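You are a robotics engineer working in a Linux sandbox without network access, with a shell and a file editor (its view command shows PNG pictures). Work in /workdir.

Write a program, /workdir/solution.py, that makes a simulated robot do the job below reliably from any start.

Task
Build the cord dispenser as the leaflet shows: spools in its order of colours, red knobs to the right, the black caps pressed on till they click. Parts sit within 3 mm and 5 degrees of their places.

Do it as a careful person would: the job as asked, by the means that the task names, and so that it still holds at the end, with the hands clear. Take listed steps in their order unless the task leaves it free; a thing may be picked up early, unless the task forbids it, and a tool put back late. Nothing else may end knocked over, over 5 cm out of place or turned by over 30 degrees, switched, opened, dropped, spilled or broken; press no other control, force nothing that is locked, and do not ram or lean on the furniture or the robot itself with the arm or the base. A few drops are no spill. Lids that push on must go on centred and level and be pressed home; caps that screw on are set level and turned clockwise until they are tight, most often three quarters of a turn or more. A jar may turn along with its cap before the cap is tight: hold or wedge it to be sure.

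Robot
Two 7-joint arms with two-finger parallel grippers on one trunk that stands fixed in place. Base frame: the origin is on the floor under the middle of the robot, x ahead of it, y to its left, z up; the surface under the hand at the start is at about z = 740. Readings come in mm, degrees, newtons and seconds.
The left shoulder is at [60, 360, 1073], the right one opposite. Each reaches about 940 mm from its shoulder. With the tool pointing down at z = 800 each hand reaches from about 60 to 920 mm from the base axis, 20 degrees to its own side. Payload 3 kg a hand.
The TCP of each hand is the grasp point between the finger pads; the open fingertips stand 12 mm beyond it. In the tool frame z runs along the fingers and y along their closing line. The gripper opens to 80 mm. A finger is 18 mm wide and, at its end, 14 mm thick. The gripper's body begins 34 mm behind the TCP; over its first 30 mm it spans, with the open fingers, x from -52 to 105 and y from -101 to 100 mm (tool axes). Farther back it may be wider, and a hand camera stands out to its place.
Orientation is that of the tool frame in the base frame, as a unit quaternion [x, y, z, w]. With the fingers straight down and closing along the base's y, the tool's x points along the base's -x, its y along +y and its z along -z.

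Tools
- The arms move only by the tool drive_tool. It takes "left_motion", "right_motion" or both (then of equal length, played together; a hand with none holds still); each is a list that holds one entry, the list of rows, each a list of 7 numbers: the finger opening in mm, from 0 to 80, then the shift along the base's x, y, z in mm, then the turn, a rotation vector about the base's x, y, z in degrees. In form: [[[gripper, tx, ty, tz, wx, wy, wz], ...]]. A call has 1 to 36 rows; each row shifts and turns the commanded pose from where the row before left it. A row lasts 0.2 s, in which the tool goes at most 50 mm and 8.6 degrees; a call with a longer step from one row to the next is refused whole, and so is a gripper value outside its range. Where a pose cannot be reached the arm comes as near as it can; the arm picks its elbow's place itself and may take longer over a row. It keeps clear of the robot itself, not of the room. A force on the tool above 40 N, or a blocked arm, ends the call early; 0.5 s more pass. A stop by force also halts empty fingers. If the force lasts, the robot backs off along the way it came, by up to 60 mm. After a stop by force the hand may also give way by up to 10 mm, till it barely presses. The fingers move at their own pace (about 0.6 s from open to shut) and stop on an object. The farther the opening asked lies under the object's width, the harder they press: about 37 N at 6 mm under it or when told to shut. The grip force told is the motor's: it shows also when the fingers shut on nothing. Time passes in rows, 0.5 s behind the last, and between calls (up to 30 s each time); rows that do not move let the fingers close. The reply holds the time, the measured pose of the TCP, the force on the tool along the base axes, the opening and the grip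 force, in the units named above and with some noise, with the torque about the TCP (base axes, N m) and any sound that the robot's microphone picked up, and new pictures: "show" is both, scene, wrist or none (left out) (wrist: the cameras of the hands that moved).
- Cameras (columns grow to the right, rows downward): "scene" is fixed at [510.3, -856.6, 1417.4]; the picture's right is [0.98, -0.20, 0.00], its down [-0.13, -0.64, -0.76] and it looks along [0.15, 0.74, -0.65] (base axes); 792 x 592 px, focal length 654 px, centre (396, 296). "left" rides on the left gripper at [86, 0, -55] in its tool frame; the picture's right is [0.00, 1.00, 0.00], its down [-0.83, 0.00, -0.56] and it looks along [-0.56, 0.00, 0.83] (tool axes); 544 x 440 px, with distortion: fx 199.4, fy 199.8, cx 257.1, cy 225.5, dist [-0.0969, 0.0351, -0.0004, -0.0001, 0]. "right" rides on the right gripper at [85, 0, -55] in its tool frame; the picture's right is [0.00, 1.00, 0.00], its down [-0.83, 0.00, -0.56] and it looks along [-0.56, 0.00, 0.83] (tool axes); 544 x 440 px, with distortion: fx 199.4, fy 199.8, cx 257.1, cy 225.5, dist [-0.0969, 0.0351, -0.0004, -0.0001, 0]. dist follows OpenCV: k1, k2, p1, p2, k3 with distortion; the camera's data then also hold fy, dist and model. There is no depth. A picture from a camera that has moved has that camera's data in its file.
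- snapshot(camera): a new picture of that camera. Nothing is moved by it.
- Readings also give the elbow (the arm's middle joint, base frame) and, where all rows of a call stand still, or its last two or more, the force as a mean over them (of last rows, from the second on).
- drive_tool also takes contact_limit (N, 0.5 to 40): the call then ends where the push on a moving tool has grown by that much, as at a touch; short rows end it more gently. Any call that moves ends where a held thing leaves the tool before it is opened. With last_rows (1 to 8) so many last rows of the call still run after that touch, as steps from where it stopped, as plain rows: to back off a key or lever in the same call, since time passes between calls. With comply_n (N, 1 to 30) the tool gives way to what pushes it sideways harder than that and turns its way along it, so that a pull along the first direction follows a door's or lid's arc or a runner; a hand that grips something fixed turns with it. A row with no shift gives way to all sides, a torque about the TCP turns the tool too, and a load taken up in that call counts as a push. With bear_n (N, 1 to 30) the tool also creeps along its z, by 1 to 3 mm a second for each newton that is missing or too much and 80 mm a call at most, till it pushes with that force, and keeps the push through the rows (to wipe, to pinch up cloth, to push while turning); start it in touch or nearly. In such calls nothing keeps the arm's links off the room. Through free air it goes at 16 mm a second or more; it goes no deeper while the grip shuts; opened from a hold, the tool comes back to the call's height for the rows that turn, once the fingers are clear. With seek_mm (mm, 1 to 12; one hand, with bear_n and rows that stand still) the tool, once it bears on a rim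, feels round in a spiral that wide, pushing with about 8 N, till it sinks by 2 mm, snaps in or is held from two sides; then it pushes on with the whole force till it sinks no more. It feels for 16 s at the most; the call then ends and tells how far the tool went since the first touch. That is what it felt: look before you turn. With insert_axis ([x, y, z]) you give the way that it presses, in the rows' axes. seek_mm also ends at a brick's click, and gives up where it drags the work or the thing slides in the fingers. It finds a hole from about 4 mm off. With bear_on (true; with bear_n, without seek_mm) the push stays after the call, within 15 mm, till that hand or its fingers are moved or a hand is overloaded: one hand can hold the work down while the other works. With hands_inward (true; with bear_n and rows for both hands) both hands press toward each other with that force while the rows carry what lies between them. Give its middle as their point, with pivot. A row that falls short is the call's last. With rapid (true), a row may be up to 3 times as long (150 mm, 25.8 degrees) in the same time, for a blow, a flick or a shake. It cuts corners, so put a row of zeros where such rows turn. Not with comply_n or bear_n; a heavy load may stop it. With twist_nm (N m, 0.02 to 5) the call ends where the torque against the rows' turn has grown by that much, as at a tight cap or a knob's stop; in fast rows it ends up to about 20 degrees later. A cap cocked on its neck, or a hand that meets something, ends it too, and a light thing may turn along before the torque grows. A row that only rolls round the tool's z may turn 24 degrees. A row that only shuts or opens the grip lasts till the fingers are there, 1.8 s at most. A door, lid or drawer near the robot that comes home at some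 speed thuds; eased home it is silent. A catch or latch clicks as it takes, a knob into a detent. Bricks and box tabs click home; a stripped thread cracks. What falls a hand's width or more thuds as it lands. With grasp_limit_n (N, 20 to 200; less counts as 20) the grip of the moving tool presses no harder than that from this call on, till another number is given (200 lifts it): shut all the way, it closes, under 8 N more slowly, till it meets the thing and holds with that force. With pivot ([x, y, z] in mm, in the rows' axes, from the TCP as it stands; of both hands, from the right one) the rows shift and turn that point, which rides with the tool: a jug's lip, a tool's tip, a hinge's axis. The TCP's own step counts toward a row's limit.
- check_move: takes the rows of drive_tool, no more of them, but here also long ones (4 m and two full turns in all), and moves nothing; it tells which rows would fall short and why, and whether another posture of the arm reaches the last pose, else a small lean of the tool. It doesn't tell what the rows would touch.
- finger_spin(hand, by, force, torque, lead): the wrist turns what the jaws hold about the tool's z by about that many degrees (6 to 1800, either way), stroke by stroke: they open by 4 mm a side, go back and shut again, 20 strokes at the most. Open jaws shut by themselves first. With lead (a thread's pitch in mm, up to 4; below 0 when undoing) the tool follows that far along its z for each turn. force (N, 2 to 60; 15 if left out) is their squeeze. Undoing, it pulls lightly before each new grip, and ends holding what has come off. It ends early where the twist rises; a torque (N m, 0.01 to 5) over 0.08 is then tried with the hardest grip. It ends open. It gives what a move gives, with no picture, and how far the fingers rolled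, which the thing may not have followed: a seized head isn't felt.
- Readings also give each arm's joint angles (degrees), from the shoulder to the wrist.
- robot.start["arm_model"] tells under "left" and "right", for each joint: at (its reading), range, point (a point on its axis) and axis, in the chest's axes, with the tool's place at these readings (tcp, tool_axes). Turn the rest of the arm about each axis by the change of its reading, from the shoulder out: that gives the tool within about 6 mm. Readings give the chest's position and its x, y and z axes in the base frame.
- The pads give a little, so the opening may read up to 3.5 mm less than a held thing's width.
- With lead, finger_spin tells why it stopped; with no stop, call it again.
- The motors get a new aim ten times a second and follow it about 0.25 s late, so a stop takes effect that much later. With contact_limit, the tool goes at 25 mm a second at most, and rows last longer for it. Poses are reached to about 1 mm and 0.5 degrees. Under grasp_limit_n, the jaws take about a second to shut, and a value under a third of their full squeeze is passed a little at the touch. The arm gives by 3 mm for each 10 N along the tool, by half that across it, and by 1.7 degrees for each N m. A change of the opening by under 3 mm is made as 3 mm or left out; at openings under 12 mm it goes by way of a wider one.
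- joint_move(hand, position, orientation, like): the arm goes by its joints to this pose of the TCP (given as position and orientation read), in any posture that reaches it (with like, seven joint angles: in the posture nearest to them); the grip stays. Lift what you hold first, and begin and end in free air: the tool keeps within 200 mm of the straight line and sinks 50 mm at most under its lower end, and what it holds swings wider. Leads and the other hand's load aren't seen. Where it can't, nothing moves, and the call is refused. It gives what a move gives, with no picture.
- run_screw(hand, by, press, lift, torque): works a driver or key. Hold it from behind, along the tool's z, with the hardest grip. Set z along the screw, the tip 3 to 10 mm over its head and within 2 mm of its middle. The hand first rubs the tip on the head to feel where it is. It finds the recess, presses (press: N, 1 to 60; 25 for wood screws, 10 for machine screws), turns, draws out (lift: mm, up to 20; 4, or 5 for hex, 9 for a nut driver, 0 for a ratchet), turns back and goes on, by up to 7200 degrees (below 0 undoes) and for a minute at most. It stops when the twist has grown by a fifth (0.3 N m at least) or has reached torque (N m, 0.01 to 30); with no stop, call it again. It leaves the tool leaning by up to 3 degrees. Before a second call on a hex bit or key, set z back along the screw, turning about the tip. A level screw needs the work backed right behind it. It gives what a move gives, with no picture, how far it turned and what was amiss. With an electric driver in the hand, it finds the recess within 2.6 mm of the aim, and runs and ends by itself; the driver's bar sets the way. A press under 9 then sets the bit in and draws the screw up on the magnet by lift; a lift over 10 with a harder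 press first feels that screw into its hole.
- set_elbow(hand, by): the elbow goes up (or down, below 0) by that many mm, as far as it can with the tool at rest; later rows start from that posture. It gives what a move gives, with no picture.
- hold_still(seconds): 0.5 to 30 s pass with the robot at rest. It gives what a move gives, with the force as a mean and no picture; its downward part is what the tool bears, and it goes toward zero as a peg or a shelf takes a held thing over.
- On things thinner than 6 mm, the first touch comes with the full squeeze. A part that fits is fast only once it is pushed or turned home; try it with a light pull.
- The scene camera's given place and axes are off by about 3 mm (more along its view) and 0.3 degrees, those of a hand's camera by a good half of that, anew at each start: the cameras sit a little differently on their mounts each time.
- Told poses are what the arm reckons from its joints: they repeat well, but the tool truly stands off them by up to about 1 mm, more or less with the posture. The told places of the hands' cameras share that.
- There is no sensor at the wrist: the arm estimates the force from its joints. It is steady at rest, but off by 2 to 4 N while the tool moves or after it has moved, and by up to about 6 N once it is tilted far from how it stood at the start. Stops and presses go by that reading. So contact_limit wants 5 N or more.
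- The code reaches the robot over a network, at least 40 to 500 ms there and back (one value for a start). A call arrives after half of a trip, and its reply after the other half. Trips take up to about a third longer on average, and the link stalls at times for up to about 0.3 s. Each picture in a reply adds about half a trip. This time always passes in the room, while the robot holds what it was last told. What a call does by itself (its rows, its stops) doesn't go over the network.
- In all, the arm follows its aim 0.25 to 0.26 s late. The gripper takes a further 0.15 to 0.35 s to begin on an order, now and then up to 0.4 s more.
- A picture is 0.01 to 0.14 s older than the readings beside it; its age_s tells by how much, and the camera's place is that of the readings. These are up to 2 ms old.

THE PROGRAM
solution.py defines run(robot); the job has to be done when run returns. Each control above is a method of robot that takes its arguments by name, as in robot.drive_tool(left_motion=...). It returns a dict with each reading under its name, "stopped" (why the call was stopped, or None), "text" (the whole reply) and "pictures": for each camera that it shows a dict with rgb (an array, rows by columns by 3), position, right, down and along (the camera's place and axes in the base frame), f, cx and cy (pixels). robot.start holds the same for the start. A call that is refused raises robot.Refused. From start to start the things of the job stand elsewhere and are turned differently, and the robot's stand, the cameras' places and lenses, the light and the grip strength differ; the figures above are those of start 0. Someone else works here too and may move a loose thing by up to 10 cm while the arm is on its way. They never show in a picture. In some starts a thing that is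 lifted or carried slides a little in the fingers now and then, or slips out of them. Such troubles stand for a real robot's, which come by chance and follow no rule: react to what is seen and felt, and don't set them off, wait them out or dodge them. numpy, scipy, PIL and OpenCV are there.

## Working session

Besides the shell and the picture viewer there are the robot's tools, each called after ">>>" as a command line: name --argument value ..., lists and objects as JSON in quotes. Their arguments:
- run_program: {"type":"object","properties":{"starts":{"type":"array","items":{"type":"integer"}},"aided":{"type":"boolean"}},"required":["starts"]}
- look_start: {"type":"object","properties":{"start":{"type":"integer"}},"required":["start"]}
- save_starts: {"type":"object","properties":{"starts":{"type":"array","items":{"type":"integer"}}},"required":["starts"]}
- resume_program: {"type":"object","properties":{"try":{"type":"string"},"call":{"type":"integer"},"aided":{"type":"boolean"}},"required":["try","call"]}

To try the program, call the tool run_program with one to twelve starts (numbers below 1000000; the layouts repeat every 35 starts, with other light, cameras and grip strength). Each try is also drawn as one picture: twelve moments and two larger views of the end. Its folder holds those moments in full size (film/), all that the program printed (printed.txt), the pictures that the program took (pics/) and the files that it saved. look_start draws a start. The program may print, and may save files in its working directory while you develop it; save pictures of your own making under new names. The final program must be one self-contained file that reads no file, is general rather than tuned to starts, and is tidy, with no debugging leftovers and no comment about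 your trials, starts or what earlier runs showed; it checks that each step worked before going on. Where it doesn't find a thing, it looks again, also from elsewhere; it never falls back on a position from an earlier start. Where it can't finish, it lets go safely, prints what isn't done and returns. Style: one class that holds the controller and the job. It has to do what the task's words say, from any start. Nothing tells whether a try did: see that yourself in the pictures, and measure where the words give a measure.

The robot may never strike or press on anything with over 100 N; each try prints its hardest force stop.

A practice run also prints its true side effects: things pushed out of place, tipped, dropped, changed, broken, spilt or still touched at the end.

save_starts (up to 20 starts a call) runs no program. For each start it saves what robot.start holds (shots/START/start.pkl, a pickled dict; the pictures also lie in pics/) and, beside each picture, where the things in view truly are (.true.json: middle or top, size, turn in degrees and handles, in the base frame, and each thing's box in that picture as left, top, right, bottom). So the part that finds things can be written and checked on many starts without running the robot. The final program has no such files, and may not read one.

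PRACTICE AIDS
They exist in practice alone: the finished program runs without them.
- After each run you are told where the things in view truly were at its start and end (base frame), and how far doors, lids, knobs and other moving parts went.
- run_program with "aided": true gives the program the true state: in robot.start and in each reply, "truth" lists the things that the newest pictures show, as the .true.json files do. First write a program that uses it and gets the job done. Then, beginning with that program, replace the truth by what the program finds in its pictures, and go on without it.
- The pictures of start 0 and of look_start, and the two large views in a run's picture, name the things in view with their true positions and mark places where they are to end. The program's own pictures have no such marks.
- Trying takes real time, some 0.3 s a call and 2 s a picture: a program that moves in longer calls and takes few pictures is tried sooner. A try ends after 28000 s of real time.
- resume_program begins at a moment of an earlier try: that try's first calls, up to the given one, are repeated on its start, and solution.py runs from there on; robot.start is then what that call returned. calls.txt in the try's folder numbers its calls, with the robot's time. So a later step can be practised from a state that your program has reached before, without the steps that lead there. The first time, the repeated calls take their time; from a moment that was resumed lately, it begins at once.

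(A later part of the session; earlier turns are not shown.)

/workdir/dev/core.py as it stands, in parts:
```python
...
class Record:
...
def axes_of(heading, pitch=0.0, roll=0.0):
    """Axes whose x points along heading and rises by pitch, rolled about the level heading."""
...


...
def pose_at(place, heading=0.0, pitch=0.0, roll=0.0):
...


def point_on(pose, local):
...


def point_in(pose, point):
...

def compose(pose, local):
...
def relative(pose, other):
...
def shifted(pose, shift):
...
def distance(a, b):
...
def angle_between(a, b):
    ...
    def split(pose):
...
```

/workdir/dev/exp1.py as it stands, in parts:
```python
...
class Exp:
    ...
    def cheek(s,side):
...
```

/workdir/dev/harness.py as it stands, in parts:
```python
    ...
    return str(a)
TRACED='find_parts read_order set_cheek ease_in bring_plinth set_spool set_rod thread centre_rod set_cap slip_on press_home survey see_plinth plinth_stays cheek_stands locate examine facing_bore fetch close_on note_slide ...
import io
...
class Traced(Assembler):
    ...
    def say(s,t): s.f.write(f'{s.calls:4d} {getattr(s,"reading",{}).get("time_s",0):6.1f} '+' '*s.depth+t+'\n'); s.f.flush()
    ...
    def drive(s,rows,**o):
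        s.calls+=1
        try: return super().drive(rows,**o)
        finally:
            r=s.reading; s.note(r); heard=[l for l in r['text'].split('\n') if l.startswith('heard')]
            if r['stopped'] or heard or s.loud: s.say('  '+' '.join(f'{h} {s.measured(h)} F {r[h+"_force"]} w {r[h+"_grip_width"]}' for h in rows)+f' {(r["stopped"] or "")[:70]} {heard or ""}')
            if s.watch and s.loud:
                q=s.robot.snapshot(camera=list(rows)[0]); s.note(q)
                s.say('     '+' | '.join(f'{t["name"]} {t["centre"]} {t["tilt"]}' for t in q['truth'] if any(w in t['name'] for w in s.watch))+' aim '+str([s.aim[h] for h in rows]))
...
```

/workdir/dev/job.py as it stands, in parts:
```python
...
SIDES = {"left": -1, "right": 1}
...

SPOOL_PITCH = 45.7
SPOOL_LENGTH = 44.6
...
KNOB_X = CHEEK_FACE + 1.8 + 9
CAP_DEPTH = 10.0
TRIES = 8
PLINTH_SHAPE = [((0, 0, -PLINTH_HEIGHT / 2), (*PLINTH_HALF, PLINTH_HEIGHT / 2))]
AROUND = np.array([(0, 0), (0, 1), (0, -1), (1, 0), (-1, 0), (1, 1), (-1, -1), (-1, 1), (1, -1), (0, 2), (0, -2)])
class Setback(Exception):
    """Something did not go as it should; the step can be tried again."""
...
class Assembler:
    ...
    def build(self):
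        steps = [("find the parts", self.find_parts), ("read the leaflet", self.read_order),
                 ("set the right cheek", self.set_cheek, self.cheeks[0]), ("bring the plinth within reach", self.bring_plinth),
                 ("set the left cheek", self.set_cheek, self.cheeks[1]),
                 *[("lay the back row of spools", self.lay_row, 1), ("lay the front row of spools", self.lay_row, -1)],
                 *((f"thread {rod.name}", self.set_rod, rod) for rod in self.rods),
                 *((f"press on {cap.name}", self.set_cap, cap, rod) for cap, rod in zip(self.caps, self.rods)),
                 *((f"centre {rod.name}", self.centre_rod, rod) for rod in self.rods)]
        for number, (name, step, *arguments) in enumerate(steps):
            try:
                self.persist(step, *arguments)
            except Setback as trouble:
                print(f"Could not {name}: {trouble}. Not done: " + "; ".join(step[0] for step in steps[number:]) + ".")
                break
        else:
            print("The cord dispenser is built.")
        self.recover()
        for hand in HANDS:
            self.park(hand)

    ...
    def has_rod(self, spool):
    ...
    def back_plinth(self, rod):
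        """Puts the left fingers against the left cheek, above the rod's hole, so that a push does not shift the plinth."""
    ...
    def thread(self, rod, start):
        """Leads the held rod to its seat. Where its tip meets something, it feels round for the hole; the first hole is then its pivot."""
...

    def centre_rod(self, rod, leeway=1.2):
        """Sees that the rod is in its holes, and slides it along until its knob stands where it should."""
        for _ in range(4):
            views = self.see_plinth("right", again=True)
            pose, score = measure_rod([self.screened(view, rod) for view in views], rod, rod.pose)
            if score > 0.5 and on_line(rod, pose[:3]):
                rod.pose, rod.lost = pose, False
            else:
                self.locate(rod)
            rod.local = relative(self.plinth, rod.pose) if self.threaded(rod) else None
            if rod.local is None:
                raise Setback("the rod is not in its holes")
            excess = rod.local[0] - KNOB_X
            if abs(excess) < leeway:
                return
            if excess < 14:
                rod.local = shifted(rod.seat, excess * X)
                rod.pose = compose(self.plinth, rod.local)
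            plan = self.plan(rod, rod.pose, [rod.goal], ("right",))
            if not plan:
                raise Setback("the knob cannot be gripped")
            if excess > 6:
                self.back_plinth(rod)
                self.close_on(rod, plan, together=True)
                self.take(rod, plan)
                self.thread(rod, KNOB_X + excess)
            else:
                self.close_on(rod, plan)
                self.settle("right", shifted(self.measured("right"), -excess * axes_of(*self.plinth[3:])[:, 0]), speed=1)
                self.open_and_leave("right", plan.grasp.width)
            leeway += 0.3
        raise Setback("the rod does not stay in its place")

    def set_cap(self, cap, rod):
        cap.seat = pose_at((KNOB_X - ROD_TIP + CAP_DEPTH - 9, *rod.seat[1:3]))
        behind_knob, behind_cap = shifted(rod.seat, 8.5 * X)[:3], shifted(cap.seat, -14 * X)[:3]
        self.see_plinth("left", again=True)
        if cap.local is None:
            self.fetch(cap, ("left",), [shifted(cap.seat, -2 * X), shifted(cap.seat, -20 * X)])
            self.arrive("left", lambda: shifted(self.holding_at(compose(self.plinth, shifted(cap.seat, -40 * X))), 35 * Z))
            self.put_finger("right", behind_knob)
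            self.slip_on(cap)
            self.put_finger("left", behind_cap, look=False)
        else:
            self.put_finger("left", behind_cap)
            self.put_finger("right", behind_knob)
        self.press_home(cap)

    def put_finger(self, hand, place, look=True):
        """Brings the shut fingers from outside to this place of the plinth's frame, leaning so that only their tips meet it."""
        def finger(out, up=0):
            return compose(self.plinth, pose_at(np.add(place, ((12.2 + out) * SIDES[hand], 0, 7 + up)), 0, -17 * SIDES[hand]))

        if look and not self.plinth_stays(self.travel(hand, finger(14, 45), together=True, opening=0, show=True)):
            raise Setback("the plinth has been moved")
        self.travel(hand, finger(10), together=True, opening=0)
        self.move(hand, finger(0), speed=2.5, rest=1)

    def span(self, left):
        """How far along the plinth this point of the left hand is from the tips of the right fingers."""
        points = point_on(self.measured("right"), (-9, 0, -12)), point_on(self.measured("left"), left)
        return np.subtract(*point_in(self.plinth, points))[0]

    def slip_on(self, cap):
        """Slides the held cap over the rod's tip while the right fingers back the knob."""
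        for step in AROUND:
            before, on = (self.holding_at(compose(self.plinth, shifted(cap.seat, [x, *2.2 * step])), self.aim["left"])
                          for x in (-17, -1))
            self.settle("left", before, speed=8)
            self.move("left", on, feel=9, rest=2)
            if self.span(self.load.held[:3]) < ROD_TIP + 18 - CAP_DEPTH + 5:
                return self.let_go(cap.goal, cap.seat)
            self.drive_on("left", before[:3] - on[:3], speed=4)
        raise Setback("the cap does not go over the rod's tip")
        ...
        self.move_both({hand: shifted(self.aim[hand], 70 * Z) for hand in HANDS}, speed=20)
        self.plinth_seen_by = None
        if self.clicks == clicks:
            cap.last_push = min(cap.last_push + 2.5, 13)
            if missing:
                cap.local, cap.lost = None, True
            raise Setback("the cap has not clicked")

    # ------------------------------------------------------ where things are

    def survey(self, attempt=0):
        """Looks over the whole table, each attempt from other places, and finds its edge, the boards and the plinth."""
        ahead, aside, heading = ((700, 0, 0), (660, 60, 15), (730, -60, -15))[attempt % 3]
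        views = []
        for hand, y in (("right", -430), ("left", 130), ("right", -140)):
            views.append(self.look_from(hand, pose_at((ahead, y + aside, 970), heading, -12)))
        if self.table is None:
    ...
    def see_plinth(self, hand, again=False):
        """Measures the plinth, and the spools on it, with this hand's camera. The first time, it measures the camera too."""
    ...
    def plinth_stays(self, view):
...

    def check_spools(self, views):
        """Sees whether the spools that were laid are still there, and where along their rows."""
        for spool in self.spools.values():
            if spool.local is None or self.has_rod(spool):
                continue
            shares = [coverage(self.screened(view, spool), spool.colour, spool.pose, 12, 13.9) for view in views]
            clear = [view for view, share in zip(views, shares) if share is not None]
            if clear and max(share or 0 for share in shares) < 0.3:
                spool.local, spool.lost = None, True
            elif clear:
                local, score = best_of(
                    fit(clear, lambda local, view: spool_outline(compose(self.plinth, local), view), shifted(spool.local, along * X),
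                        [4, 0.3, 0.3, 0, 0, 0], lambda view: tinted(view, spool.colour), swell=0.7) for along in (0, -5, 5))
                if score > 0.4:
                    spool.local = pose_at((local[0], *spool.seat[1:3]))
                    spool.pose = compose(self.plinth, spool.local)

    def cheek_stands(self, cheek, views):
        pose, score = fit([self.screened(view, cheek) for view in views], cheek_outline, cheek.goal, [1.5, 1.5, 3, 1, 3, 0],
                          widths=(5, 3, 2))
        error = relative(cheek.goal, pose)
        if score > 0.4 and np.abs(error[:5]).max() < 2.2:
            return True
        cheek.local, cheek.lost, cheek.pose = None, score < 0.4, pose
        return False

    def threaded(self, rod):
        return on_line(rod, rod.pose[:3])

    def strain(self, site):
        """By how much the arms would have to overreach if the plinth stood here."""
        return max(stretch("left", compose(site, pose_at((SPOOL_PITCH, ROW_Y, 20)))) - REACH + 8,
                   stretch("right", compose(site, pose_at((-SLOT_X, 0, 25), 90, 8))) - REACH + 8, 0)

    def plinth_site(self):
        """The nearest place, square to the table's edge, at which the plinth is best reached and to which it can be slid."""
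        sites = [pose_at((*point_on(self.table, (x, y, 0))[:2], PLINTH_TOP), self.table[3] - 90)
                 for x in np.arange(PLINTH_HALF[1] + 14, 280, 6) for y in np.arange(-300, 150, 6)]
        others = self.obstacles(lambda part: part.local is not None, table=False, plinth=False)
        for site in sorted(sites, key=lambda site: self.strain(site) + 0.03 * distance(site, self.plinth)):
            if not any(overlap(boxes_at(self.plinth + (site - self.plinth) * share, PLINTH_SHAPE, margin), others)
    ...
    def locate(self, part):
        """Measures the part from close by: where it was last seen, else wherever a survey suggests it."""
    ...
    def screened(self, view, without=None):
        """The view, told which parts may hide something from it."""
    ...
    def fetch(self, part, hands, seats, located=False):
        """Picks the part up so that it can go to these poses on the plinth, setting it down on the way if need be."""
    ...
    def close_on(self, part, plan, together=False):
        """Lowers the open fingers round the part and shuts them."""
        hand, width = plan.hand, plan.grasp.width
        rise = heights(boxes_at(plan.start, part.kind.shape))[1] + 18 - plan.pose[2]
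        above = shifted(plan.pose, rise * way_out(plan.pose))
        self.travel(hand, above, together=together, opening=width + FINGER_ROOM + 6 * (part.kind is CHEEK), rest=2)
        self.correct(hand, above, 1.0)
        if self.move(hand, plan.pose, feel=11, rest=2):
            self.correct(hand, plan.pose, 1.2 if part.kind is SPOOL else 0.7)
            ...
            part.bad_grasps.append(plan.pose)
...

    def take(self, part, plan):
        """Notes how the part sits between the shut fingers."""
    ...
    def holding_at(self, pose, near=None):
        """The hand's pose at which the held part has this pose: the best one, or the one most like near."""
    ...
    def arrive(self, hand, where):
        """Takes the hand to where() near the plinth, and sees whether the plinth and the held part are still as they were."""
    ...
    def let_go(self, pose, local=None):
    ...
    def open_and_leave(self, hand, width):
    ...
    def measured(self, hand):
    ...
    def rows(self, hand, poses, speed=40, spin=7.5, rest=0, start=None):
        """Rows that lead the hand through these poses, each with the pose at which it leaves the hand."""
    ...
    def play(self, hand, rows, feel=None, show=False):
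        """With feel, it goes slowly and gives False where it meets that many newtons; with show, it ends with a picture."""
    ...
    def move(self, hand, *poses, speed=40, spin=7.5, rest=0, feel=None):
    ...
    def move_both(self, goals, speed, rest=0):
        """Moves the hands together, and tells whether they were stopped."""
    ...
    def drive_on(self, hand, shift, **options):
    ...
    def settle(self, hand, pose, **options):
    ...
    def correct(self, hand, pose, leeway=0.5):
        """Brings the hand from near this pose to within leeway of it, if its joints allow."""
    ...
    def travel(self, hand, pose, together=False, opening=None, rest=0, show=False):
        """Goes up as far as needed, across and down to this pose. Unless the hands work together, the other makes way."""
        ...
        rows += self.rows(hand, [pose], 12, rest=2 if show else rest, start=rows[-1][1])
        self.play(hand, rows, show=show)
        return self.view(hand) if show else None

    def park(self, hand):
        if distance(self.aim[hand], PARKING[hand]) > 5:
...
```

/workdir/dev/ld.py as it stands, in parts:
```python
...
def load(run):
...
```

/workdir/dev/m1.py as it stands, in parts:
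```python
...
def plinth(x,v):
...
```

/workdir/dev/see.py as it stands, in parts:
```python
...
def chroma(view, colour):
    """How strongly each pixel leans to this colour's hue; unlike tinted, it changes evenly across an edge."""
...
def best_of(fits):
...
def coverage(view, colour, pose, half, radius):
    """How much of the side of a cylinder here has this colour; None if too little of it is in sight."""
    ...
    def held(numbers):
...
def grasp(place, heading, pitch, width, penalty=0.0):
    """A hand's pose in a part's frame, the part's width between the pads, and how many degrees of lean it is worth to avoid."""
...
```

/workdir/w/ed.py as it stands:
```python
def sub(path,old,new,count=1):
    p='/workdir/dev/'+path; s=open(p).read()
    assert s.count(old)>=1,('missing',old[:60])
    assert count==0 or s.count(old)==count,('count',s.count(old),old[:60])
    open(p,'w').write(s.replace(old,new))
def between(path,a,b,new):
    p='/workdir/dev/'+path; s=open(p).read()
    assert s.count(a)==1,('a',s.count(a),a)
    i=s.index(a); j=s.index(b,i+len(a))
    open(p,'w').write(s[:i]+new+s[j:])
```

View /workdir/w/a.png

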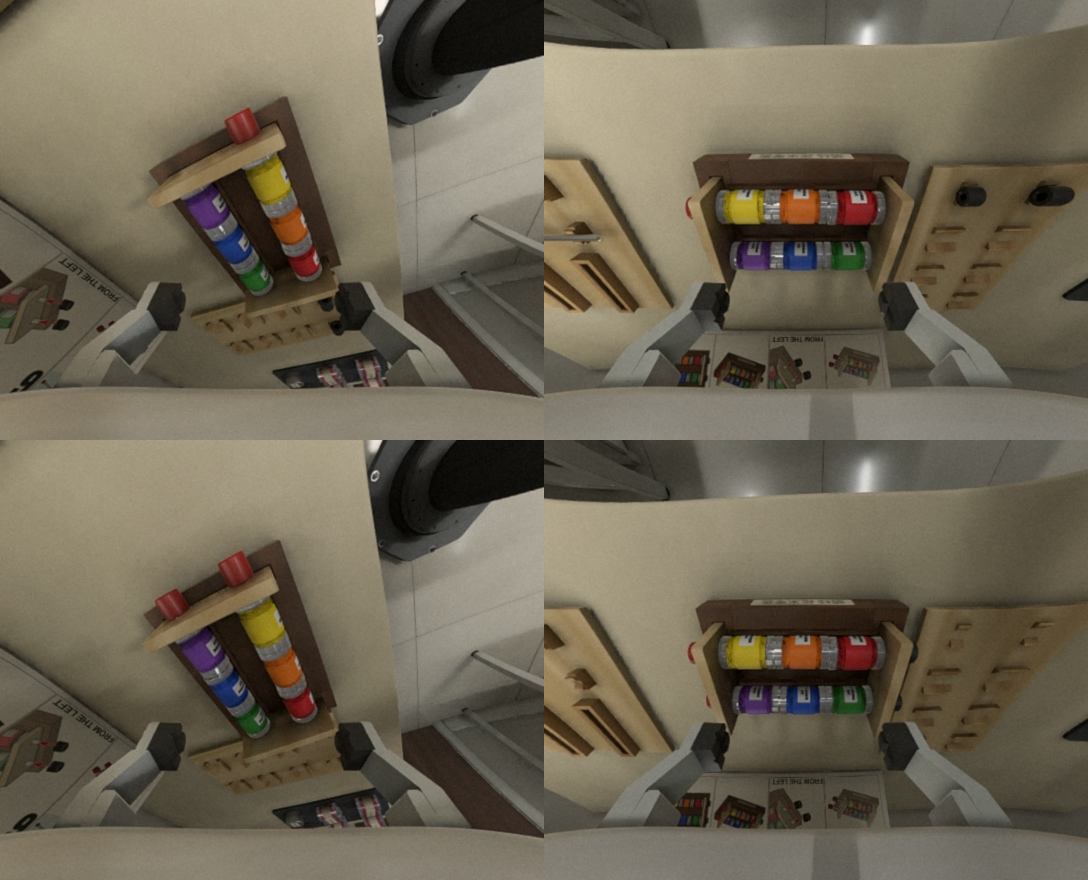

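```bash
cd /workdir; cat > w/e1.py <<'E'
from ed import *
sub('job.py','SPOOL_PITCH = 45.7','SPOOL_PITCH = 45.9')
sub('job.py','''                 *((f"centre {rod.name}", self.centre_rod, rod) for rod in self.rods)]''',
'''                 *((f"centre {rod.name}", self.centre_rod, rod) for rod in self.rods),
                 ("check the cheeks and the spools", self.finish)]''')
between('job.py','    def centre_rod','    def set_cap','''    def centre_rod(self, rod, leeway=1.2):
        """Sees that the rod is in its holes, and slides it along until its knob stands where it should."""
        for _ in range(4):
            view = self.see_plinth("right", again=True)[0]
            if rod.local is None or self.find_along([self.screened(view, rod)], rod, button_outline, redness) < 0.6:
                self.locate(rod)
                if not self.threaded(rod):
                    rod.local = None
                    raise Setback("the rod is not in its holes")
                self.put_along(rod, point_in(self.plinth, rod.pose[:3])[0])
            excess = rod.local[0] - KNOB_X
            if abs(excess) < leeway:
                return
            if excess > 6:
                plan = self.plan(rod, rod.pose, [rod.goal], ("right",))
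                if not plan:
                    raise Setback("the knob cannot be gripped")
                self.back_plinth(rod)
                self.close_on(rod, plan, together=True)
                self.take(rod, plan)
                self.thread(rod, KNOB_X + excess)
            else:
                self.nudge(rod, ("right",))
            leeway += 0.3
        raise Setback("the rod does not stay in its place")

    def nudge(self, part, hands):
        """Slides a rod, or a spool on its rod, the last millimetres to its seat."""
        plan = self.plan(part, part.pose, [], hands)
        if not plan:
            raise Setback(f"no way to grip {part.name}")
        self.close_on(part, plan)
        self.settle(plan.hand, shifted(self.measured(plan.hand), (part.goal - part.pose)[:3]), speed=1)
        self.open_and_leave(plan.hand, plan.grasp.width)
        self.put_along(part, part.seat[0])

    def finish(self):
        """Presses down a cheek that has ridden up, and moves back a spool that has been pushed along."""
        for leeway in (1.3, 1.6, 1.9, 2.2, 2.6):
            views = self.see_plinth("left", again=True)
            errors = [self.cheek_error(cheek, views) for cheek in self.cheeks]
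            risen = [(cheek, error) for cheek, error in zip(self.cheeks, errors)
                     if error is not None and max(error[2], abs(error[4])) > leeway]
            astray = [spool for spool in self.spools.values() if abs(spool.local[0] - spool.seat[0]) > max(leeway, 2)]
            if risen:
                self.press_down(*risen[0])
            elif astray:
                self.nudge(max(astray, key=lambda spool: abs(spool.local[0] - spool.seat[0])), ("left",))
            else:
                return
        raise Setback("a cheek or a spool does not stay in its place")

    def press_down(self, cheek, error):
        hand = HANDS[cheek.seat[0] > 0]
        top = point_on(cheek.goal, (np.clip(8 * error[4], -20, 20), 0, CHEEK_HALF[2] + 12))
        above = pose_at(top + 15 * Z, self.plinth[3] + 180 * (hand == "right"))
        self.travel(hand, above, opening=0, rest=2)
        self.correct(hand, above, 1.0)
        self.drive_on(hand, -20 * Z, speed=2, feel=14, rest=2)
        self.drive_on(hand, 30 * Z, speed=10)

''')
between('job.py','    def check_spools','    def threaded','''    def check_spools(self, views):
        """Sees whether the spools that were laid are still there, and where along their rows."""
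        for spool in self.spools.values():
            if spool.local is None:
                continue
            shares = [coverage(self.screened(view, spool), spool.colour, spool.pose, 12, 13.9) for view in views]
            clear = [view for view, share in zip(views, shares) if share is not None]
            if clear and max(share or 0 for share in shares) < 0.3 and not self.has_rod(spool):
                spool.local, spool.lost = None, True
            elif clear:
                self.find_along(clear, spool, spool_outline, lambda view: chroma(view, spool.colour))

    def find_along(self, views, part, outline, channel):
        """Measures where along its row a spool or a knob lies, and tells how well that fits."""
        local, score = best_of(fit(views, lambda local, view: outline(compose(self.plinth, local), view),
                                   shifted(part.local, along * X), [4, 0.3, 0.3, 0, 0, 0], channel, swell=0.6)
                               for along in (0, -5, 5))
        if score > 0.4:
            self.put_along(part, local[0])
        return score

    def put_along(self, part, x):
        part.local = np.r_[x, part.seat[1:]]
        part.pose, part.lost = compose(self.plinth, part.local), False

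    def cheek_error(self, cheek, views):
        """The cheek's pose as seen from its goal; None if it is not near there."""
        pose, score = fit([self.screened(view, cheek) for view in views], cheek_outline, cheek.goal, [1.5, 1.5, 3, 1, 3, 0],
                          widths=(5, 3, 2))
        return relative(cheek.goal, pose) if score > 0.4 else None

    def cheek_stands(self, cheek, views):
        error = self.cheek_error(cheek, views)
        if error is not None and np.abs(error[:5]).max() < 2.2:
            return True
        cheek.local, cheek.lost = None, error is None
        cheek.pose = cheek.goal if error is None else compose(cheek.goal, error)
        return False

''')
between('job.py','    def set_cap','    # ------------------------------------------------------ where things are','''    def set_cap(self, cap, rod):
        """Slips the cap on and presses it home between the fingertips of both hands, so that the cheeks bear nothing."""
        cap.seat = pose_at((KNOB_X - ROD_TIP + CAP_DEPTH - 9, *rod.seat[1:3]))
        behind_knob, behind_cap = rod.seat[:3] + (9 + CLICK / 2) * X, cap.seat[:3] - (9 + CLICK / 2) * X
        self.see_plinth("left", again=True)
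        if cap.local is None:
            self.fetch(cap, ("left",), [shifted(cap.seat, -2 * X), shifted(cap.seat, -20 * X)])
            self.arrive("left", lambda: shifted(self.holding_at(compose(self.plinth, shifted(cap.seat, -40 * X))), 35 * Z))
            self.put_finger("right", behind_knob)
            self.slip_on(cap)
            self.put_finger("left", behind_cap, look=False)
        else:
            self.put_finger("left", behind_cap - CLICK * X)
            self.put_finger("right", behind_knob)
            self.drive_on("left", CLICK * axes_of(*self.plinth[3:])[:, 0], speed=2, rest=1)
        self.press_home(cap)

    def put_finger(self, hand, place, look=True):
        """Brings the shut fingers from outside to this place of the plinth's frame, leaning so that only their tips meet it."""
        def finger(out, up=0):
            return compose(self.plinth, pose_at(np.add(place, ((12.2 + out) * SIDES[hand], 0, 8 + up)), 0, -17 * SIDES[hand]))

        if look and not self.plinth_stays(self.travel(hand, finger(14, 45), together=True, opening=0, show=True)):
            raise Setback("the plinth has been moved")
        self.travel(hand, finger(12), together=True, opening=0)
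        self.settle(hand, finger(5), speed=2.5)
        self.move(hand, finger(0), speed=2.5, rest=1)

    def span(self, left):
        """How far along the plinth this point of the left hand is from the tips of the right fingers."""
        points = point_on(self.measured("right"), (-9, 0, -12)), point_on(self.measured("left"), left)
        return np.subtract(*point_in(self.plinth, points))[0]

    def slip_on(self, cap):
        """Slides the held cap over the rod's tip while the right fingers back the knob."""
        for step in AROUND:
            before, on = (self.holding_at(compose(self.plinth, shifted(cap.seat, [x, *2.2 * step])), self.aim["left"])
                          for x in (-16, 0))
            self.settle("left", before, speed=8)
            self.move("left", on, feel=9, rest=2)
            if self.span(self.load.held[:3]) < ROD_TIP + 18 - CAP_DEPTH + CLICK + 1:
                self.move("left", self.measured("left"), rest=1)
                return self.let_go(cap.goal, cap.seat)
            self.drive_on("left", before[:3] - on[:3], speed=4)
        raise Setback("the cap does not go over the rod's tip")

    def press_home(self, cap):
        """Presses cap and knob toward each other, a little harder each time, until the cap clicks."""
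        axis, start, clicks = axes_of(*self.plinth[3:])[:, 0], {hand: self.measured(hand) for hand in HANDS}, self.clicks
        missing = False
        for _ in range(18):
            force = max(abs(self.reading[hand + "_force"] @ axis) for hand in HANDS)
            step = 2.5 if force < 29 else cap.last_push
            drifts = {hand: (start[hand] - self.measured(hand))[:3] for hand in HANDS}
            common = sum(drifts.values()) @ axis / 2
            stopped = self.move_both({
                hand: shifted(self.aim[hand], 0.8 * (drift + (common - drift @ axis) * axis) - step * SIDES[hand] * axis)
                for hand, drift in drifts.items()}, speed=15, rest=2)
            missing = self.span((9, 0, -12)) < ROD_TIP + 9 + 2
            if self.clicks > clicks or missing or stopped:
                break
        self.move_both({hand: shifted(start[hand], 8 * SIDES[hand] * axis) for hand in HANDS}, speed=4, rest=1)
        self.move_both({hand: shifted(self.aim[hand], 70 * Z) for hand in HANDS}, speed=20)
        self.plinth_seen_by = None
        if self.clicks == clicks:
            cap.last_push = min(cap.last_push + 2.5, 13)
            if missing:
                cap.local, cap.lost = None, True
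            raise Setback("the cap has not clicked")

''')
sub('job.py','CAP_DEPTH = 10.0\n','CAP_DEPTH = 10.0\nCLICK = 4.0\n')
sub('job.py','''        self.play(hand, rows, show=show)
        return''','''        self.play(hand, rows, show=show)
        if (show or rest > 1) and (distance(self.measured(hand), pose) > 2 or angle_between(self.measured(hand), pose) > 1.5):
            self.aim[hand] = self.measured(hand)
        return''')
sub('job.py','''        self.correct(hand, above, 1.0)
        if self.move''','''        self.correct(hand, above, 1.0)
        if self.move''')
sub('job.py','''        for _ in range(4):
            error = unwound''','''        if distance(self.aim[hand], pose) > 0.1:
            self.move(hand, pose, speed=8, rest=2)
        for _ in range(4):
            error = unwound''')
sub('harness.py',"recover back_plinth put_finger'","recover back_plinth put_finger nudge press_down finish cheek_error'")
sub('harness.py',"""            if s.watch and""","""            for h in rows:
                if len(rows)==1 and 'contact_limit' not in o and distance(s.aim[h],s.measured(h))>2.5 and not any(rows[h][-1][0][1:]) : s.say(f'  OFF {h} aim {s.aim[h]} by {s.measured(h)-s.aim[h]} j {np.round(r[h+"_joint angles"])} '+' '.join(l for l in r['text'].split('\\n') if ': [' not in l and 'grip_w' not in l and 'finger_f' not in l and 'time_s' not in l)[:200])
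            if s.watch and""")
E
cd w; python e1.py; cd ..; cat > solution.py <<'E'
import sys
sys.path.insert(0,'/workdir/dev')
from harness import run
E
cp solution.py w/stub.py; python -c "import solution"; grep -n "def correct" -A 16 dev/job.py
```

```text
976:    def correct(self, hand, pose, leeway=0.5):
977-        """Brings the hand from near this pose to within leeway of it, if its joints allow."""
978-        if distance(self.aim[hand], pose) > 0.1:
979-            self.move(hand, pose, speed=8, rest=2)
980-        for _ in range(4):
981-            error = unwound(hand, self.aim[hand], pose) - self.measured(hand)
982-            if np.abs(error / [1, 1, 1, 0.7, 0.7, 0.7]).max() < leeway or np.abs(error).max() > 8:
983-                break
984-            self.move(hand, self.aim[hand] + 0.7 * error, speed=8, rest=2)
985-        if distance(self.measured(hand), pose) > 3 or angle_between(self.measured(hand), pose) > 3:
986-            raise Setback(f"the {hand} hand does not reach its place")
987-        self.aim[hand] = (self.measured(hand) + unwound(hand, self.aim[hand], pose)) / 2
988-
989-    def grip(self, hand, opening):
990-        self.opening[hand] = opening
991-        self.move(hand, rest=5)
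992-        return self.reading[hand + "_grip_width"]
```

>>> run_program --starts '[0,4,2,5,6,7]' --aided true

```text
start 0: the program ran to its end; ended at 1197 s after 444 calls; force stops 4, the hardest at 48 N; side effects: none; picture: runs/028_start0/film.png
truly, at the start (base frame, mm): dispenser plinth middle [749.0, -135.0, 757.0], turned -86.0 degrees; dispenser cheek middle [783.0, -372.0, 781.0], turned -87.0 degrees; dispenser cheek middle [786.0, -452.0, 781.0], turned -87.0 degrees; cherry cord spool middle [767.0, 80.0, 765.0], turned 0.0 degrees; tangerine cord spool middle [705.0, 160.0, 765.0], turned 0.0 degrees; canary cord spool middle [829.0, 80.0, 765.0], turned 0.0 degrees; fern cord spool middle [705.0, 80.0, 765.0], turned 0.0 degrees; cobalt cord spool middle [829.0, 160.0, 765.0], turned 0.0 degrees; iris cord spool middle [767.0, 160.0, 765.0], turned 0.0 degrees; spool rod middle [634.0, -419.0, 767.0], turned -177.0 degrees; spool rod middle [689.0, -417.0, 767.0], turned -177.0 degrees; rod cap middle [644.0, 160.0, 761.0], turned 180.0 degrees; rod cap middle [644.0, 80.0, 761.0], turned 180.0 degrees; spool board middle [740.0, 120.0, 749.0], turned -90.0 degrees; rod board middle [730.0, -414.0, 753.0], turned -87.0 degrees; spool pack middle [622.0, 375.0, 759.0], turned -95.0 degrees
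truly, at the end (base frame, mm): dispenser plinth middle [652.0, -72.0, 757.0], turned -91.0 degrees; dispenser cheek middle [651.0, -146.0, 782.0], turned -91.0 degrees; dispenser cheek middle [653.0, 3.0, 782.0], turned -91.0 degrees; cherry cord spool middle [625.0, -26.0, 782.0], turned 179.0 degrees; tangerine cord spool middle [624.0, -71.0, 782.0], turned 178.0 degrees; canary cord spool middle [624.0, -118.0, 782.0], turned -179.0 degrees; fern cord spool middle [682.0, -26.0, 782.0], turned -1.0 degrees; cobalt cord spool middle [680.0, -71.0, 782.0], turned 180.0 degrees; iris cord spool middle [680.0, -117.0, 782.0], turned 1.0 degrees; spool rod middle [624.0, -75.0, 782.0], turned 179.0 degrees; spool rod middle [680.0, -76.0, 782.0], turned 179.0 degrees; rod cap middle [682.0, 17.0, 782.0], turned 0.0 degrees; rod cap middle [626.0, 18.0, 782.0], turned -1.0 degrees; spool pack middle [622.0, 469.0, 759.0], turned -86.0 degrees; spool pack middle [622.0, 375.0, 759.0], turned -95.0 degrees; calculator middle [350.0, -630.0, 810.0], turned 174.0 degrees
The cord dispenser is built.
worst 1.6 far 0  ['90:the blue spool slipped out of the fingers', '192:the plinth has been moved', '286:the cap has not clicked', '312:the cap has not clicked', '339:the cap has not clicked', '403:the cap has not clicked'] cpu 53

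start 4: the program ran to its end; ended at 820 s after 313 calls; force stops 0; side effects: cd cheek2 is still touched; cd rod2 is still touched; picture: runs/028_start4/film.png
truly, at the start (base frame, mm): dispenser plinth middle [787.0, -119.0, 757.0], turned -87.0 degrees; dispenser cheek middle [832.0, -356.0, 781.0], turned -86.0 degrees; dispenser cheek middle [837.0, -435.0, 781.0], turned -86.0 degrees; cherry cord spool middle [817.0, 80.0, 765.0], turned 0.0 degrees; tangerine cord spool middle [755.0, 160.0, 765.0], turned 0.0 degrees; canary cord spool middle [879.0, 80.0, 765.0], turned 0.0 degrees; fern cord spool middle [755.0, 80.0, 765.0], turned 0.0 degrees; cobalt cord spool middle [879.0, 160.0, 765.0], turned 0.0 degrees; iris cord spool middle [817.0, 160.0, 765.0], turned 0.0 degrees; spool rod middle [685.0, -406.0, 767.0], turned -176.0 degrees; spool rod middle [740.0, -402.0, 767.0], turned -176.0 degrees; rod cap middle [694.0, 160.0, 761.0], turned 180.0 degrees; rod cap middle [694.0, 80.0, 761.0], turned 180.0 degrees; spool pack middle [672.0, 375.0, 759.0], turned -95.0 degrees; spool pack middle [760.0, 375.0, 759.0], turned -84.0 degrees; spool board middle [790.0, 120.0, 749.0], turned -90.0 degrees
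truly, at the end (base frame, mm): dispenser plinth middle [661.0, -71.0, 757.0], turned -90.0 degrees; dispenser cheek middle [661.0, -146.0, 782.0], turned -90.0 degrees; dispenser cheek middle [662.0, 4.0, 782.0], turned -91.0 degrees; tangerine cord spool middle [633.0, -71.0, 782.0], turned 180.0 degrees; canary cord spool middle [633.0, -117.0, 782.0], turned 0.0 degrees; fern cord spool middle [690.0, -25.0, 782.0], turned 0.0 degrees; cobalt cord spool middle [689.0, -71.0, 782.0], turned 0.0 degrees; iris cord spool middle [688.0, -118.0, 782.0], turned 180.0 degrees; spool rod middle [633.0, -74.0, 782.0], turned 180.0 degrees; spool rod middle [688.0, -281.0, 782.0], turned 1.0 degrees; rod cap middle [700.0, 77.0, 761.0], turned 178.0 degrees; rod board middle [780.0, -399.0, 753.0], turned -86.0 degrees; spool board middle [795.0, 120.0, 749.0], turned -89.0 degrees; spool pack middle [672.0, 375.0, 759.0], turned -95.0 degrees; calculator middle [400.0, -630.0, 810.0], turned 174.0 degrees; leaflet middle [1064.0, -159.0, 873.0], turned -93.0 degrees
CRASH /workdir/dev/harness.py", line 98, in g
    if len(s.events)>6: raise RuntimeError('too many setbacks')
                        ^^^^^^^^^^^^^^^^^^^^^^^^^^^^^^^^^^^^^^^
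RuntimeError: too many setbacks

worst 91.5 far 3  ['60:the fingers did not get hold of the green spo', '71:the fingers did not get hold of the green spo', '82:the fingers did not get hold of the green spo', '234:the plinth has been moved', '259:the plinth has been moved', '284:the plinth has been moved'] cpu 35

start 2: the program ran to its end; ended at 990 s after 385 calls; force stops 2, the hardest at 47 N; side effects: none; picture: runs/028_start2/film.png
truly, at the start (base frame, mm): dispenser plinth middle [798.0, -148.0, 757.0], turned -112.0 degrees; dispenser cheek middle [846.0, -371.0, 781.0], turned -90.0 degrees; dispenser cheek middle [845.0, -451.0, 781.0], turned -90.0 degrees; cherry cord spool middle [817.0, 80.0, 765.0], turned 0.0 degrees; tangerine cord spool middle [755.0, 160.0, 765.0], turned 0.0 degrees; canary cord spool middle [879.0, 80.0, 765.0], turned 0.0 degrees; fern cord spool middle [755.0, 80.0, 765.0], turned 0.0 degrees; cobalt cord spool middle [879.0, 160.0, 765.0], turned 0.0 degrees; iris cord spool middle [817.0, 160.0, 765.0], turned 0.0 degrees; spool rod middle [695.0, -412.0, 767.0], turned 180.0 degrees; spool rod middle [750.0, -412.0, 767.0], turned 180.0 degrees; rod cap middle [694.0, 160.0, 761.0], turned 180.0 degrees; rod cap middle [694.0, 80.0, 761.0], turned 180.0 degrees; rod board middle [790.0, -411.0, 753.0], turned -90.0 degrees; calculator middle [400.0, -630.0, 810.0], turned 174.0 degrees; spool board middle [790.0, 120.0, 749.0], turned -90.0 degrees
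truly, at the end (base frame, mm): dispenser plinth middle [659.0, -70.0, 757.0], turned -91.0 degrees; dispenser cheek middle [657.0, -145.0, 782.0], turned -91.0 degrees; dispenser cheek middle [660.0, 4.0, 782.0], turned -91.0 degrees; cherry cord spool middle [632.0, -24.0, 782.0], turned 179.0 degrees; tangerine cord spool middle [631.0, -69.0, 783.0], turned 179.0 degrees; canary cord spool middle [631.0, -115.0, 782.0], turned -1.0 degrees; fern cord spool middle [687.0, -25.0, 782.0], turned 179.0 degrees; cobalt cord spool middle [686.0, -71.0, 782.0], turned -1.0 degrees; iris cord spool middle [686.0, -118.0, 782.0], turned -3.0 degrees; spool rod middle [631.0, -73.0, 782.0], turned 179.0 degrees; spool rod middle [687.0, -74.0, 782.0], turned -1.0 degrees; rod cap middle [688.0, 19.0, 782.0], turned -1.0 degrees; rod cap middle [632.0, 20.0, 782.0], turned 179.0 degrees; calculator middle [400.0, -630.0, 810.0], turned 174.0 degrees; spool pack middle [672.0, 469.0, 759.0], turned -86.0 degrees; spool pack middle [672.0, 375.0, 759.0], turned -95.0 degrees
The cord dispenser is built.
worst 1.9 far 0  ['272:the cap has not clicked', '299:the cap has not clicked'] cpu 43

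start 5: the program ran to its end; ended at 987 s after 432 calls; force stops 5, the hardest at 51 N; side effects: none; picture: runs/028_start5/film.png
truly, at the start (base frame, mm): dispenser plinth middle [713.0, -107.0, 757.0], turned -86.0 degrees; dispenser cheek middle [797.0, -320.0, 781.0], turned -93.0 degrees; dispenser cheek middle [792.0, -399.0, 781.0], turned -93.0 degrees; cherry cord spool middle [767.0, 130.0, 765.0], turned 0.0 degrees; tangerine cord spool middle [705.0, 210.0, 765.0], turned 0.0 degrees; canary cord spool middle [829.0, 130.0, 765.0], turned 0.0 degrees; fern cord spool middle [705.0, 130.0, 765.0], turned 0.0 degrees; cobalt cord spool middle [829.0, 210.0, 765.0], turned 0.0 degrees; iris cord spool middle [767.0, 210.0, 765.0], turned 0.0 degrees; spool rod middle [644.0, -352.0, 767.0], turned 177.0 degrees; spool rod middle [699.0, -355.0, 767.0], turned 177.0 degrees; rod cap middle [644.0, 210.0, 761.0], turned 180.0 degrees; rod cap middle [644.0, 130.0, 761.0], turned 180.0 degrees; rod board middle [739.0, -356.0, 753.0], turned -93.0 degrees; spool board middle [740.0, 170.0, 749.0], turned -90.0 degrees; spool pack middle [622.0, 425.0, 759.0], turned -95.0 degrees
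truly, at the end (base frame, mm): dispenser plinth middle [665.0, -55.0, 757.0], turned -92.0 degrees; dispenser cheek middle [662.0, -130.0, 782.0], turned -92.0 degrees; dispenser cheek middle [670.0, 18.0, 788.0], turned -92.0 degrees; cherry cord spool middle [640.0, -10.0, 785.0], turned -166.0 degrees; tangerine cord spool middle [638.0, -55.0, 783.0], turned 178.0 degrees; canary cord spool middle [635.0, -100.0, 783.0], turned 177.0 degrees; fern cord spool middle [694.0, -12.0, 782.0], turned 177.0 degrees; cobalt cord spool middle [693.0, -57.0, 782.0], turned -2.0 degrees; iris cord spool middle [691.0, -103.0, 782.0], turned -4.0 degrees; spool rod middle [638.0, -59.0, 786.0], turned -13.0 degrees; spool rod middle [693.0, -62.0, 784.0], turned -176.0 degrees; rod cap middle [643.0, 35.0, 790.0], turned -9.0 degrees; rod cap middle [646.0, 129.0, 761.0], turned 0.0 degrees; spool board middle [741.0, 169.0, 749.0], turned -90.0 degrees; rod board middle [739.0, -356.0, 753.0], turned -93.0 degrees; leaflet middle [990.0, -93.0, 873.0], turned -89.0 degrees
CRASH /workdir/dev/harness.py", line 98, in g
    if len(s.events)>6: raise RuntimeError('too many setbacks')
                        ^^^^^^^^^^^^^^^^^^^^^^^^^^^^^^^^^^^^^^^
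RuntimeError: too many setbacks

worst 53.8 far 1 dispenser cheek [0.4 2.4 6.3] 5; cherry cord spool [1.6 1.4 2.7] 16; spool rod [2.2 0.2 2.2] 6; spool rod [1.1 1.2 4.2] 11; rod cap [0.  2.9 8.2] 7 ['188:the plinth has been moved', '213:the plinth has been moved', '310:the cap has not clicked', '340:the cap has not clicked', '367:the cap has not clicked', '397:the cap has not clicked'] cpu 47

start 6: the program ran to its end; ended at 88 s after 36 calls; force stops 0; side effects: cd cheek1 is still touched; picture: runs/028_start6/film.png
truly, at the start (base frame, mm): dispenser plinth middle [749.0, -82.0, 757.0], turned -89.0 degrees; dispenser cheek middle [786.0, -319.0, 781.0], turned -90.0 degrees; dispenser cheek middle [786.0, -399.0, 781.0], turned -90.0 degrees; cherry cord spool middle [767.0, 130.0, 765.0], turned 0.0 degrees; tangerine cord spool middle [705.0, 210.0, 765.0], turned 0.0 degrees; canary cord spool middle [829.0, 130.0, 765.0], turned 0.0 degrees; fern cord spool middle [705.0, 130.0, 765.0], turned 0.0 degrees; cobalt cord spool middle [829.0, 210.0, 765.0], turned 0.0 degrees; iris cord spool middle [767.0, 210.0, 765.0], turned 0.0 degrees; spool rod middle [636.0, -360.0, 767.0], turned 180.0 degrees; spool rod middle [691.0, -360.0, 767.0], turned 180.0 degrees; rod cap middle [644.0, 210.0, 761.0], turned 180.0 degrees; rod cap middle [644.0, 130.0, 761.0], turned 180.0 degrees; spool pack middle [622.0, 425.0, 759.0], turned -95.0 degrees; spool board middle [740.0, 170.0, 749.0], turned -90.0 degrees; spool pack middle [710.0, 425.0, 759.0], turned -84.0 degrees
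truly, at the end (base frame, mm): dispenser plinth middle [748.0, -82.0, 757.0], turned -90.0 degrees; dispenser cheek middle [786.0, -319.0, 782.0], turned -90.0 degrees; dispenser cheek middle [786.0, -399.0, 781.0], turned -90.0 degrees; cherry cord spool middle [767.0, 130.0, 765.0], turned 0.0 degrees; tangerine cord spool middle [705.0, 210.0, 765.0], turned 0.0 degrees; canary cord spool middle [829.0, 130.0, 765.0], turned 0.0 degrees; fern cord spool middle [705.0, 130.0, 765.0], turned 0.0 degrees; iris cord spool middle [767.0, 210.0, 765.0], turned 0.0 degrees; spool rod middle [636.0, -360.0, 767.0], turned 180.0 degrees; spool rod middle [691.0, -360.0, 767.0], turned 180.0 degrees; rod cap middle [644.0, 210.0, 761.0], turned 180.0 degrees; rod cap middle [644.0, 130.0, 761.0], turned 180.0 degrees; rod board middle [731.0, -359.0, 753.0], turned -90.0 degrees; spool pack middle [622.0, 425.0, 759.0], turned -95.0 degrees; spool pack middle [622.0, 519.0, 759.0], turned -86.0 degrees; leaflet middle [996.0, -100.0, 873.0], turned -96.0 degrees
CRASH ^^^^^^^^^^^^^^^^^^^^^^
  File "/workdir/dev/job.py", line 111, in settled
    height, pitch, roll = part.kind.rests[0]
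                          ~~~~~~~~~~~~~~~^^^
IndexError: list index out of range

worst 338.3 far 12  ['29:the cheek does not go into the slot'] cpu 8

start 7: the program ran to its end; ended at 729 s after 296 calls; force stops 0; side effects: none; picture: runs/028_start7/film.png
truly, at the start (base frame, mm): dispenser plinth middle [775.0, -63.0, 757.0], turned -96.0 degrees; dispenser cheek middle [848.0, -322.0, 781.0], turned -93.0 degrees; dispenser cheek middle [844.0, -402.0, 781.0], turned -93.0 degrees; cherry cord spool middle [817.0, 130.0, 765.0], turned 0.0 degrees; tangerine cord spool middle [755.0, 210.0, 765.0], turned 0.0 degrees; canary cord spool middle [879.0, 130.0, 765.0], turned 0.0 degrees; fern cord spool middle [755.0, 130.0, 765.0], turned 0.0 degrees; cobalt cord spool middle [879.0, 210.0, 765.0], turned 0.0 degrees; iris cord spool middle [817.0, 210.0, 765.0], turned 0.0 degrees; spool rod middle [695.0, -355.0, 767.0], turned 177.0 degrees; spool rod middle [750.0, -358.0, 767.0], turned 177.0 degrees; rod cap middle [694.0, 210.0, 761.0], turned 180.0 degrees; rod cap middle [694.0, 130.0, 761.0], turned 180.0 degrees; calculator middle [400.0, -580.0, 810.0], turned 174.0 degrees; rod board middle [791.0, -359.0, 753.0], turned -93.0 degrees; spool board middle [790.0, 170.0, 749.0], turned -90.0 degrees
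truly, at the end (base frame, mm): dispenser plinth middle [686.0, -24.0, 757.0], turned -91.0 degrees; dispenser cheek middle [685.0, -99.0, 782.0], turned -91.0 degrees; dispenser cheek middle [687.0, 50.0, 782.0], turned -91.0 degrees; cherry cord spool middle [659.0, 22.0, 783.0], turned -1.0 degrees; tangerine cord spool middle [658.0, -25.0, 782.0], turned -1.0 degrees; canary cord spool middle [657.0, -70.0, 782.0], turned -1.0 degrees; fern cord spool middle [715.0, 21.0, 783.0], turned -1.0 degrees; cobalt cord spool middle [713.0, -25.0, 782.0], turned -1.0 degrees; iris cord spool middle [713.0, -71.0, 782.0], turned -3.0 degrees; spool rod middle [658.0, -28.0, 782.0], turned 179.0 degrees; spool rod middle [714.0, -29.0, 782.0], turned 179.0 degrees; rod cap middle [715.0, 64.0, 782.0], turned -1.0 degrees; rod cap middle [659.0, 65.0, 782.0], turned -1.0 degrees; calculator middle [400.0, -580.0, 810.0], turned 174.0 degrees; rubber stamp middle [430.0, -700.0, 839.0], turned -172.0 degrees; spool pack middle [672.0, 425.0, 759.0], turned -95.0 degrees
The cord dispenser is built.
worst 1.6 far 0  [] cpu 40
```

```bash
cd /workdir; for r in 0 2 5 7; do echo "== $r"; grep "span\|snap\|press_home\|SETB\|stopped" runs/028_start$r/trace.txt | awk '/press_home/{p=1} p' | sed 's/  */ /g' | awk '/press_home/{printf "\n%s %s: ",$1,$4} /span/{gsub(/[][,]/,""); printf "%s(%d,%d) ",$4,$7,-$10} /snap/{printf "SNAP "} /stopped/{printf "STOP "}'; echo; done; grep -h OFF runs/028_start*/trace.txt | cut -c1-260 | head -20
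```

```text
== 0

276 first: 197.1(1,2) 196.7(6,7) 196.5(9,12) 196.5(15,16) 195.4(17,20) 195.3(22,25) 195.2(27,29) STOP 196.5(0,1) 
301 first: 196.4(0,3) 196.2(4,8) 195.9(8,11) 195.6(13,17) 194.9(18,20) 194.7(21,24) 194.6(27,28) 194.8(31,34) STOP 196.3(0,2) 
329 first: 196.4(2,2) 196.2(5,6) 196.0(9,11) 195.4(14,15) 195.5(18,20) 195.1(22,23) 195.2(27,29) STOP 197.0(0,4) 
358 first: 197.5(1,4) 197.2(6,8) 196.4(10,12) 196.6(14,17) 195.5(19,21) SNAP 195.1(22,25) 188.9(0,0) 
392 second: 197.4(0,3) 197.0(3,8) 196.6(8,13) 196.5(12,16) 195.7(16,20) 195.7(21,25) 195.5(25,29) 195.3(34,38) STOP 197.0(1,3) 
421 second: 197.2(1,3) 197.0(4,7) 196.5(9,11) 196.6(12,14) 196.3(17,18) 195.7(21,23) SNAP 195.3(26,28) 
== 2

262 first: 197.1(2,1) 196.7(6,8) 196.6(10,11) 196.4(15,16) 195.6(20,21) 195.4(24,24) 195.2(29,30) STOP 195.7(2,2) 
288 first: 196.8(1,4) 196.0(6,7) 195.4(10,12) 194.9(14,15) 195.0(19,20) 194.9(24,24) 194.8(28,28) 194.6(32,34) STOP 195.6(1,3) 
316 first: 197.0(1,2) 196.6(5,7) 195.6(9,12) 195.0(14,16) 194.5(17,19) 194.4(21,23) SNAP 193.7(26,28) 196.5(5,7) 188.5(-1,0) 
356 second: 197.1(1,3) 196.6(5,7) 196.7(9,11) 196.0(15,15) SNAP 195.1(18,18) 
== 5

299 first: 197.0(3,2) 196.7(7,7) 196.6(11,11) 196.3(16,15) 195.9(20,20) 195.6(25,24) 195.4(30,29) 195.3(39,39) STOP 196.1(3,3) 
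330 first: 197.1(3,3) 196.8(8,7) 196.1(12,12) 195.6(16,15) 195.6(20,19) 195.4(26,24) 195.3(29,27) STOP 197.0(2,2) 
356 first: 197.4(4,4) 197.3(7,7) 196.1(11,11) 195.5(15,15) 195.0(18,18) 194.9(23,23) 194.9(27,26) 194.8(32,31) STOP 195.5(3,2) 
387 first: 196.4(3,3) 195.8(7,7) 195.3(12,12) 194.8(16,16) 194.6(21,20) 194.5(25,25) 194.4(29,29) STOP 195.7(3,3) 
419 first: 196.1(2,2) 195.5(7,7) 194.8(11,11) 194.7(15,14) 194.6(19,19) 194.7(24,24) 194.6(27,29) STOP 196.1(3,4) 
File 511,: 
self.press_home(cap) : 
== 7

242 first: 196.4(2,2) 196.3(6,7) 195.4(10,11) SNAP 194.6(14,15) 188.9(1,0) 
276 second: 196.6(4,1) 196.0(7,5) 195.6(10,8) SNAP 194.8(14,12) 
  18   60.2     OFF right aim [ 756.2 -208.5  801.2    4.2    8.     0. ] by [ 0.8  0.2  6.1  0.2  0.1 -0.1] j [11. 46.  2. 93. -4. 33. 11.] 
  19   63.2     OFF right aim [ 756.2 -208.5  801.2    4.2    8.     0. ] by [0.1 0.  5.4 0.1 0.3 0. ] j [11. 46.  2. 94. -4. 32. 11.] 
  21   68.4     OFF right aim [ 756.8 -209.1  788.7    4.1    7.9   -0.1] by [0.6 0.4 3.7 0.1 0.2 0.1] j [11. 47.  2. 93. -4. 32. 11.] 
  29   95.2    OFF right aim [ 642.5 -143.7  788.8   -0.1    8.     0.1] by [ 1.7 -2.6  1.9  0.1 -0.1 -0.3] j [ 21.  36.  -1. 116.  -6.  22.  26.] 
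  41  137.8     OFF right aim [652.2   1.7 802.1  -0.6   7.8  -0. ] by [-0.1  1.5  5.1 -0.1  0.6 -0.2] j [32. 43. -0. 98. -8. 33. 40.] 
  43  143.1     OFF right aim [652.6   1.8 789.6  -0.8   7.9  -0.1] by [ 0.6  0.8  3.6 -0.1  0.2  0. ] j [32. 45. -0. 97. -8. 32. 40.] 
 249  757.9      OFF right aim [641.  -96.9 878.6  64.4   0.    0. ] by [-3.   0.8 -0.9  0.2 -0.2  0.3] j [ 18.  29.   7. 108.  -5.  44. -37.] 
  18   55.5     OFF right aim [ 771.3 -216.4  788.9  -21.7    8.1   -0.3] by [1.  0.  3.7 0.1 0.2 0.3] j [15. 50. -3. 88. -4. 36. 37.] 
  46  136.7     OFF right aim [666.8   3.6 789.4  -0.9   7.8   0.5] by [ 0.1  0.2  3.3  0.1  0.1 -0.1] j [ 29.  47.   3.  93. -11.  34.  40.] 
  80  225.5     OFF right aim [ 654.  -146.4  788.6    0.1    8.1    0.1] by [ 2.5  0.8  4.9 -0.9  0.1 -0. ] j [ 23.  37.  -3. 113.  -3.  22.  24.] 
 199  550.9      OFF left aim [629.6  25.2 804.9 -91.3  16.7   0.2] by [ 1.8  0.9  1.5  0.1  0.2 -0.1] j [ 28.  39.   1. 105.  29.  31. -86.] 
 233  661.6      OFF right aim [646.  -95.5 878.7  64.1   0.    0. ] by [ 2.6  2.8 -1.   0.1  0.1 -0.1] j [ 17.  31.   8. 105.  -6.  44. -36.] 
  17   52.2     OFF right aim [ 791.3 -193.6  802.1    3.5    8.2    0. ] by [ 0.3 -0.4  4.8 -0.2  0.7 -0. ] j [12. 52.  2. 82. -4. 38. 13.] 
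  18   54.8     OFF right aim [ 791.3 -193.6  802.1    3.5    8.2    0. ] by [ 0.2 -0.1  4.7 -0.4  0.5 -0. ] j [12. 52.  2. 82. -4. 38. 13.] 
  20   59.4     OFF right aim [ 791.5 -193.9  789.6    3.4    8.1   -0.1] by [0.8 0.2 3.2 0.1 0.  0.1] j [12. 53.  2. 81. -4. 38. 12.] 
  28   83.3    OFF right aim [ 654.1 -144.3  788.6   -0.1    7.9   -0. ] by [ 1.5 -1.6  1.7 -0.2  0.1  0.1] j [ 20.  37.  -1. 113.  -6.  22.  26.] 
  47  129.6     OFF right aim [661.6   2.5 788.8  -0.5   8.4  -0.1] by [ 0.7  0.4  4.2  0.1  0.2 -0. ] j [32. 46. -1. 95. -8. 32. 38.] 
  19   53.8     OFF right aim [ 718.8 -180.5  801.8    4.     7.6    0. ] by [ 0.3 -0.5  5.3  0.2  0.1 -0.2] j [ 14.  41.   1. 101.  -5.  30.  15.] 
  20   56.4     OFF right aim [ 718.8 -180.5  801.8    4.     7.6    0. ] by [-0.3 -0.6  5.1 -0.1  0.2 -0. ] j [ 14.  41.   1. 102.  -5.  30.  15.] 
  22   61.0     OFF right aim [ 719.1 -181.   789.3    4.1    7.5    0.1] by [ 0.3  0.3  3.4 -0.   0.1 -0.1] j [ 14.  43.   1. 101.  -5.  29.  15.] 
```

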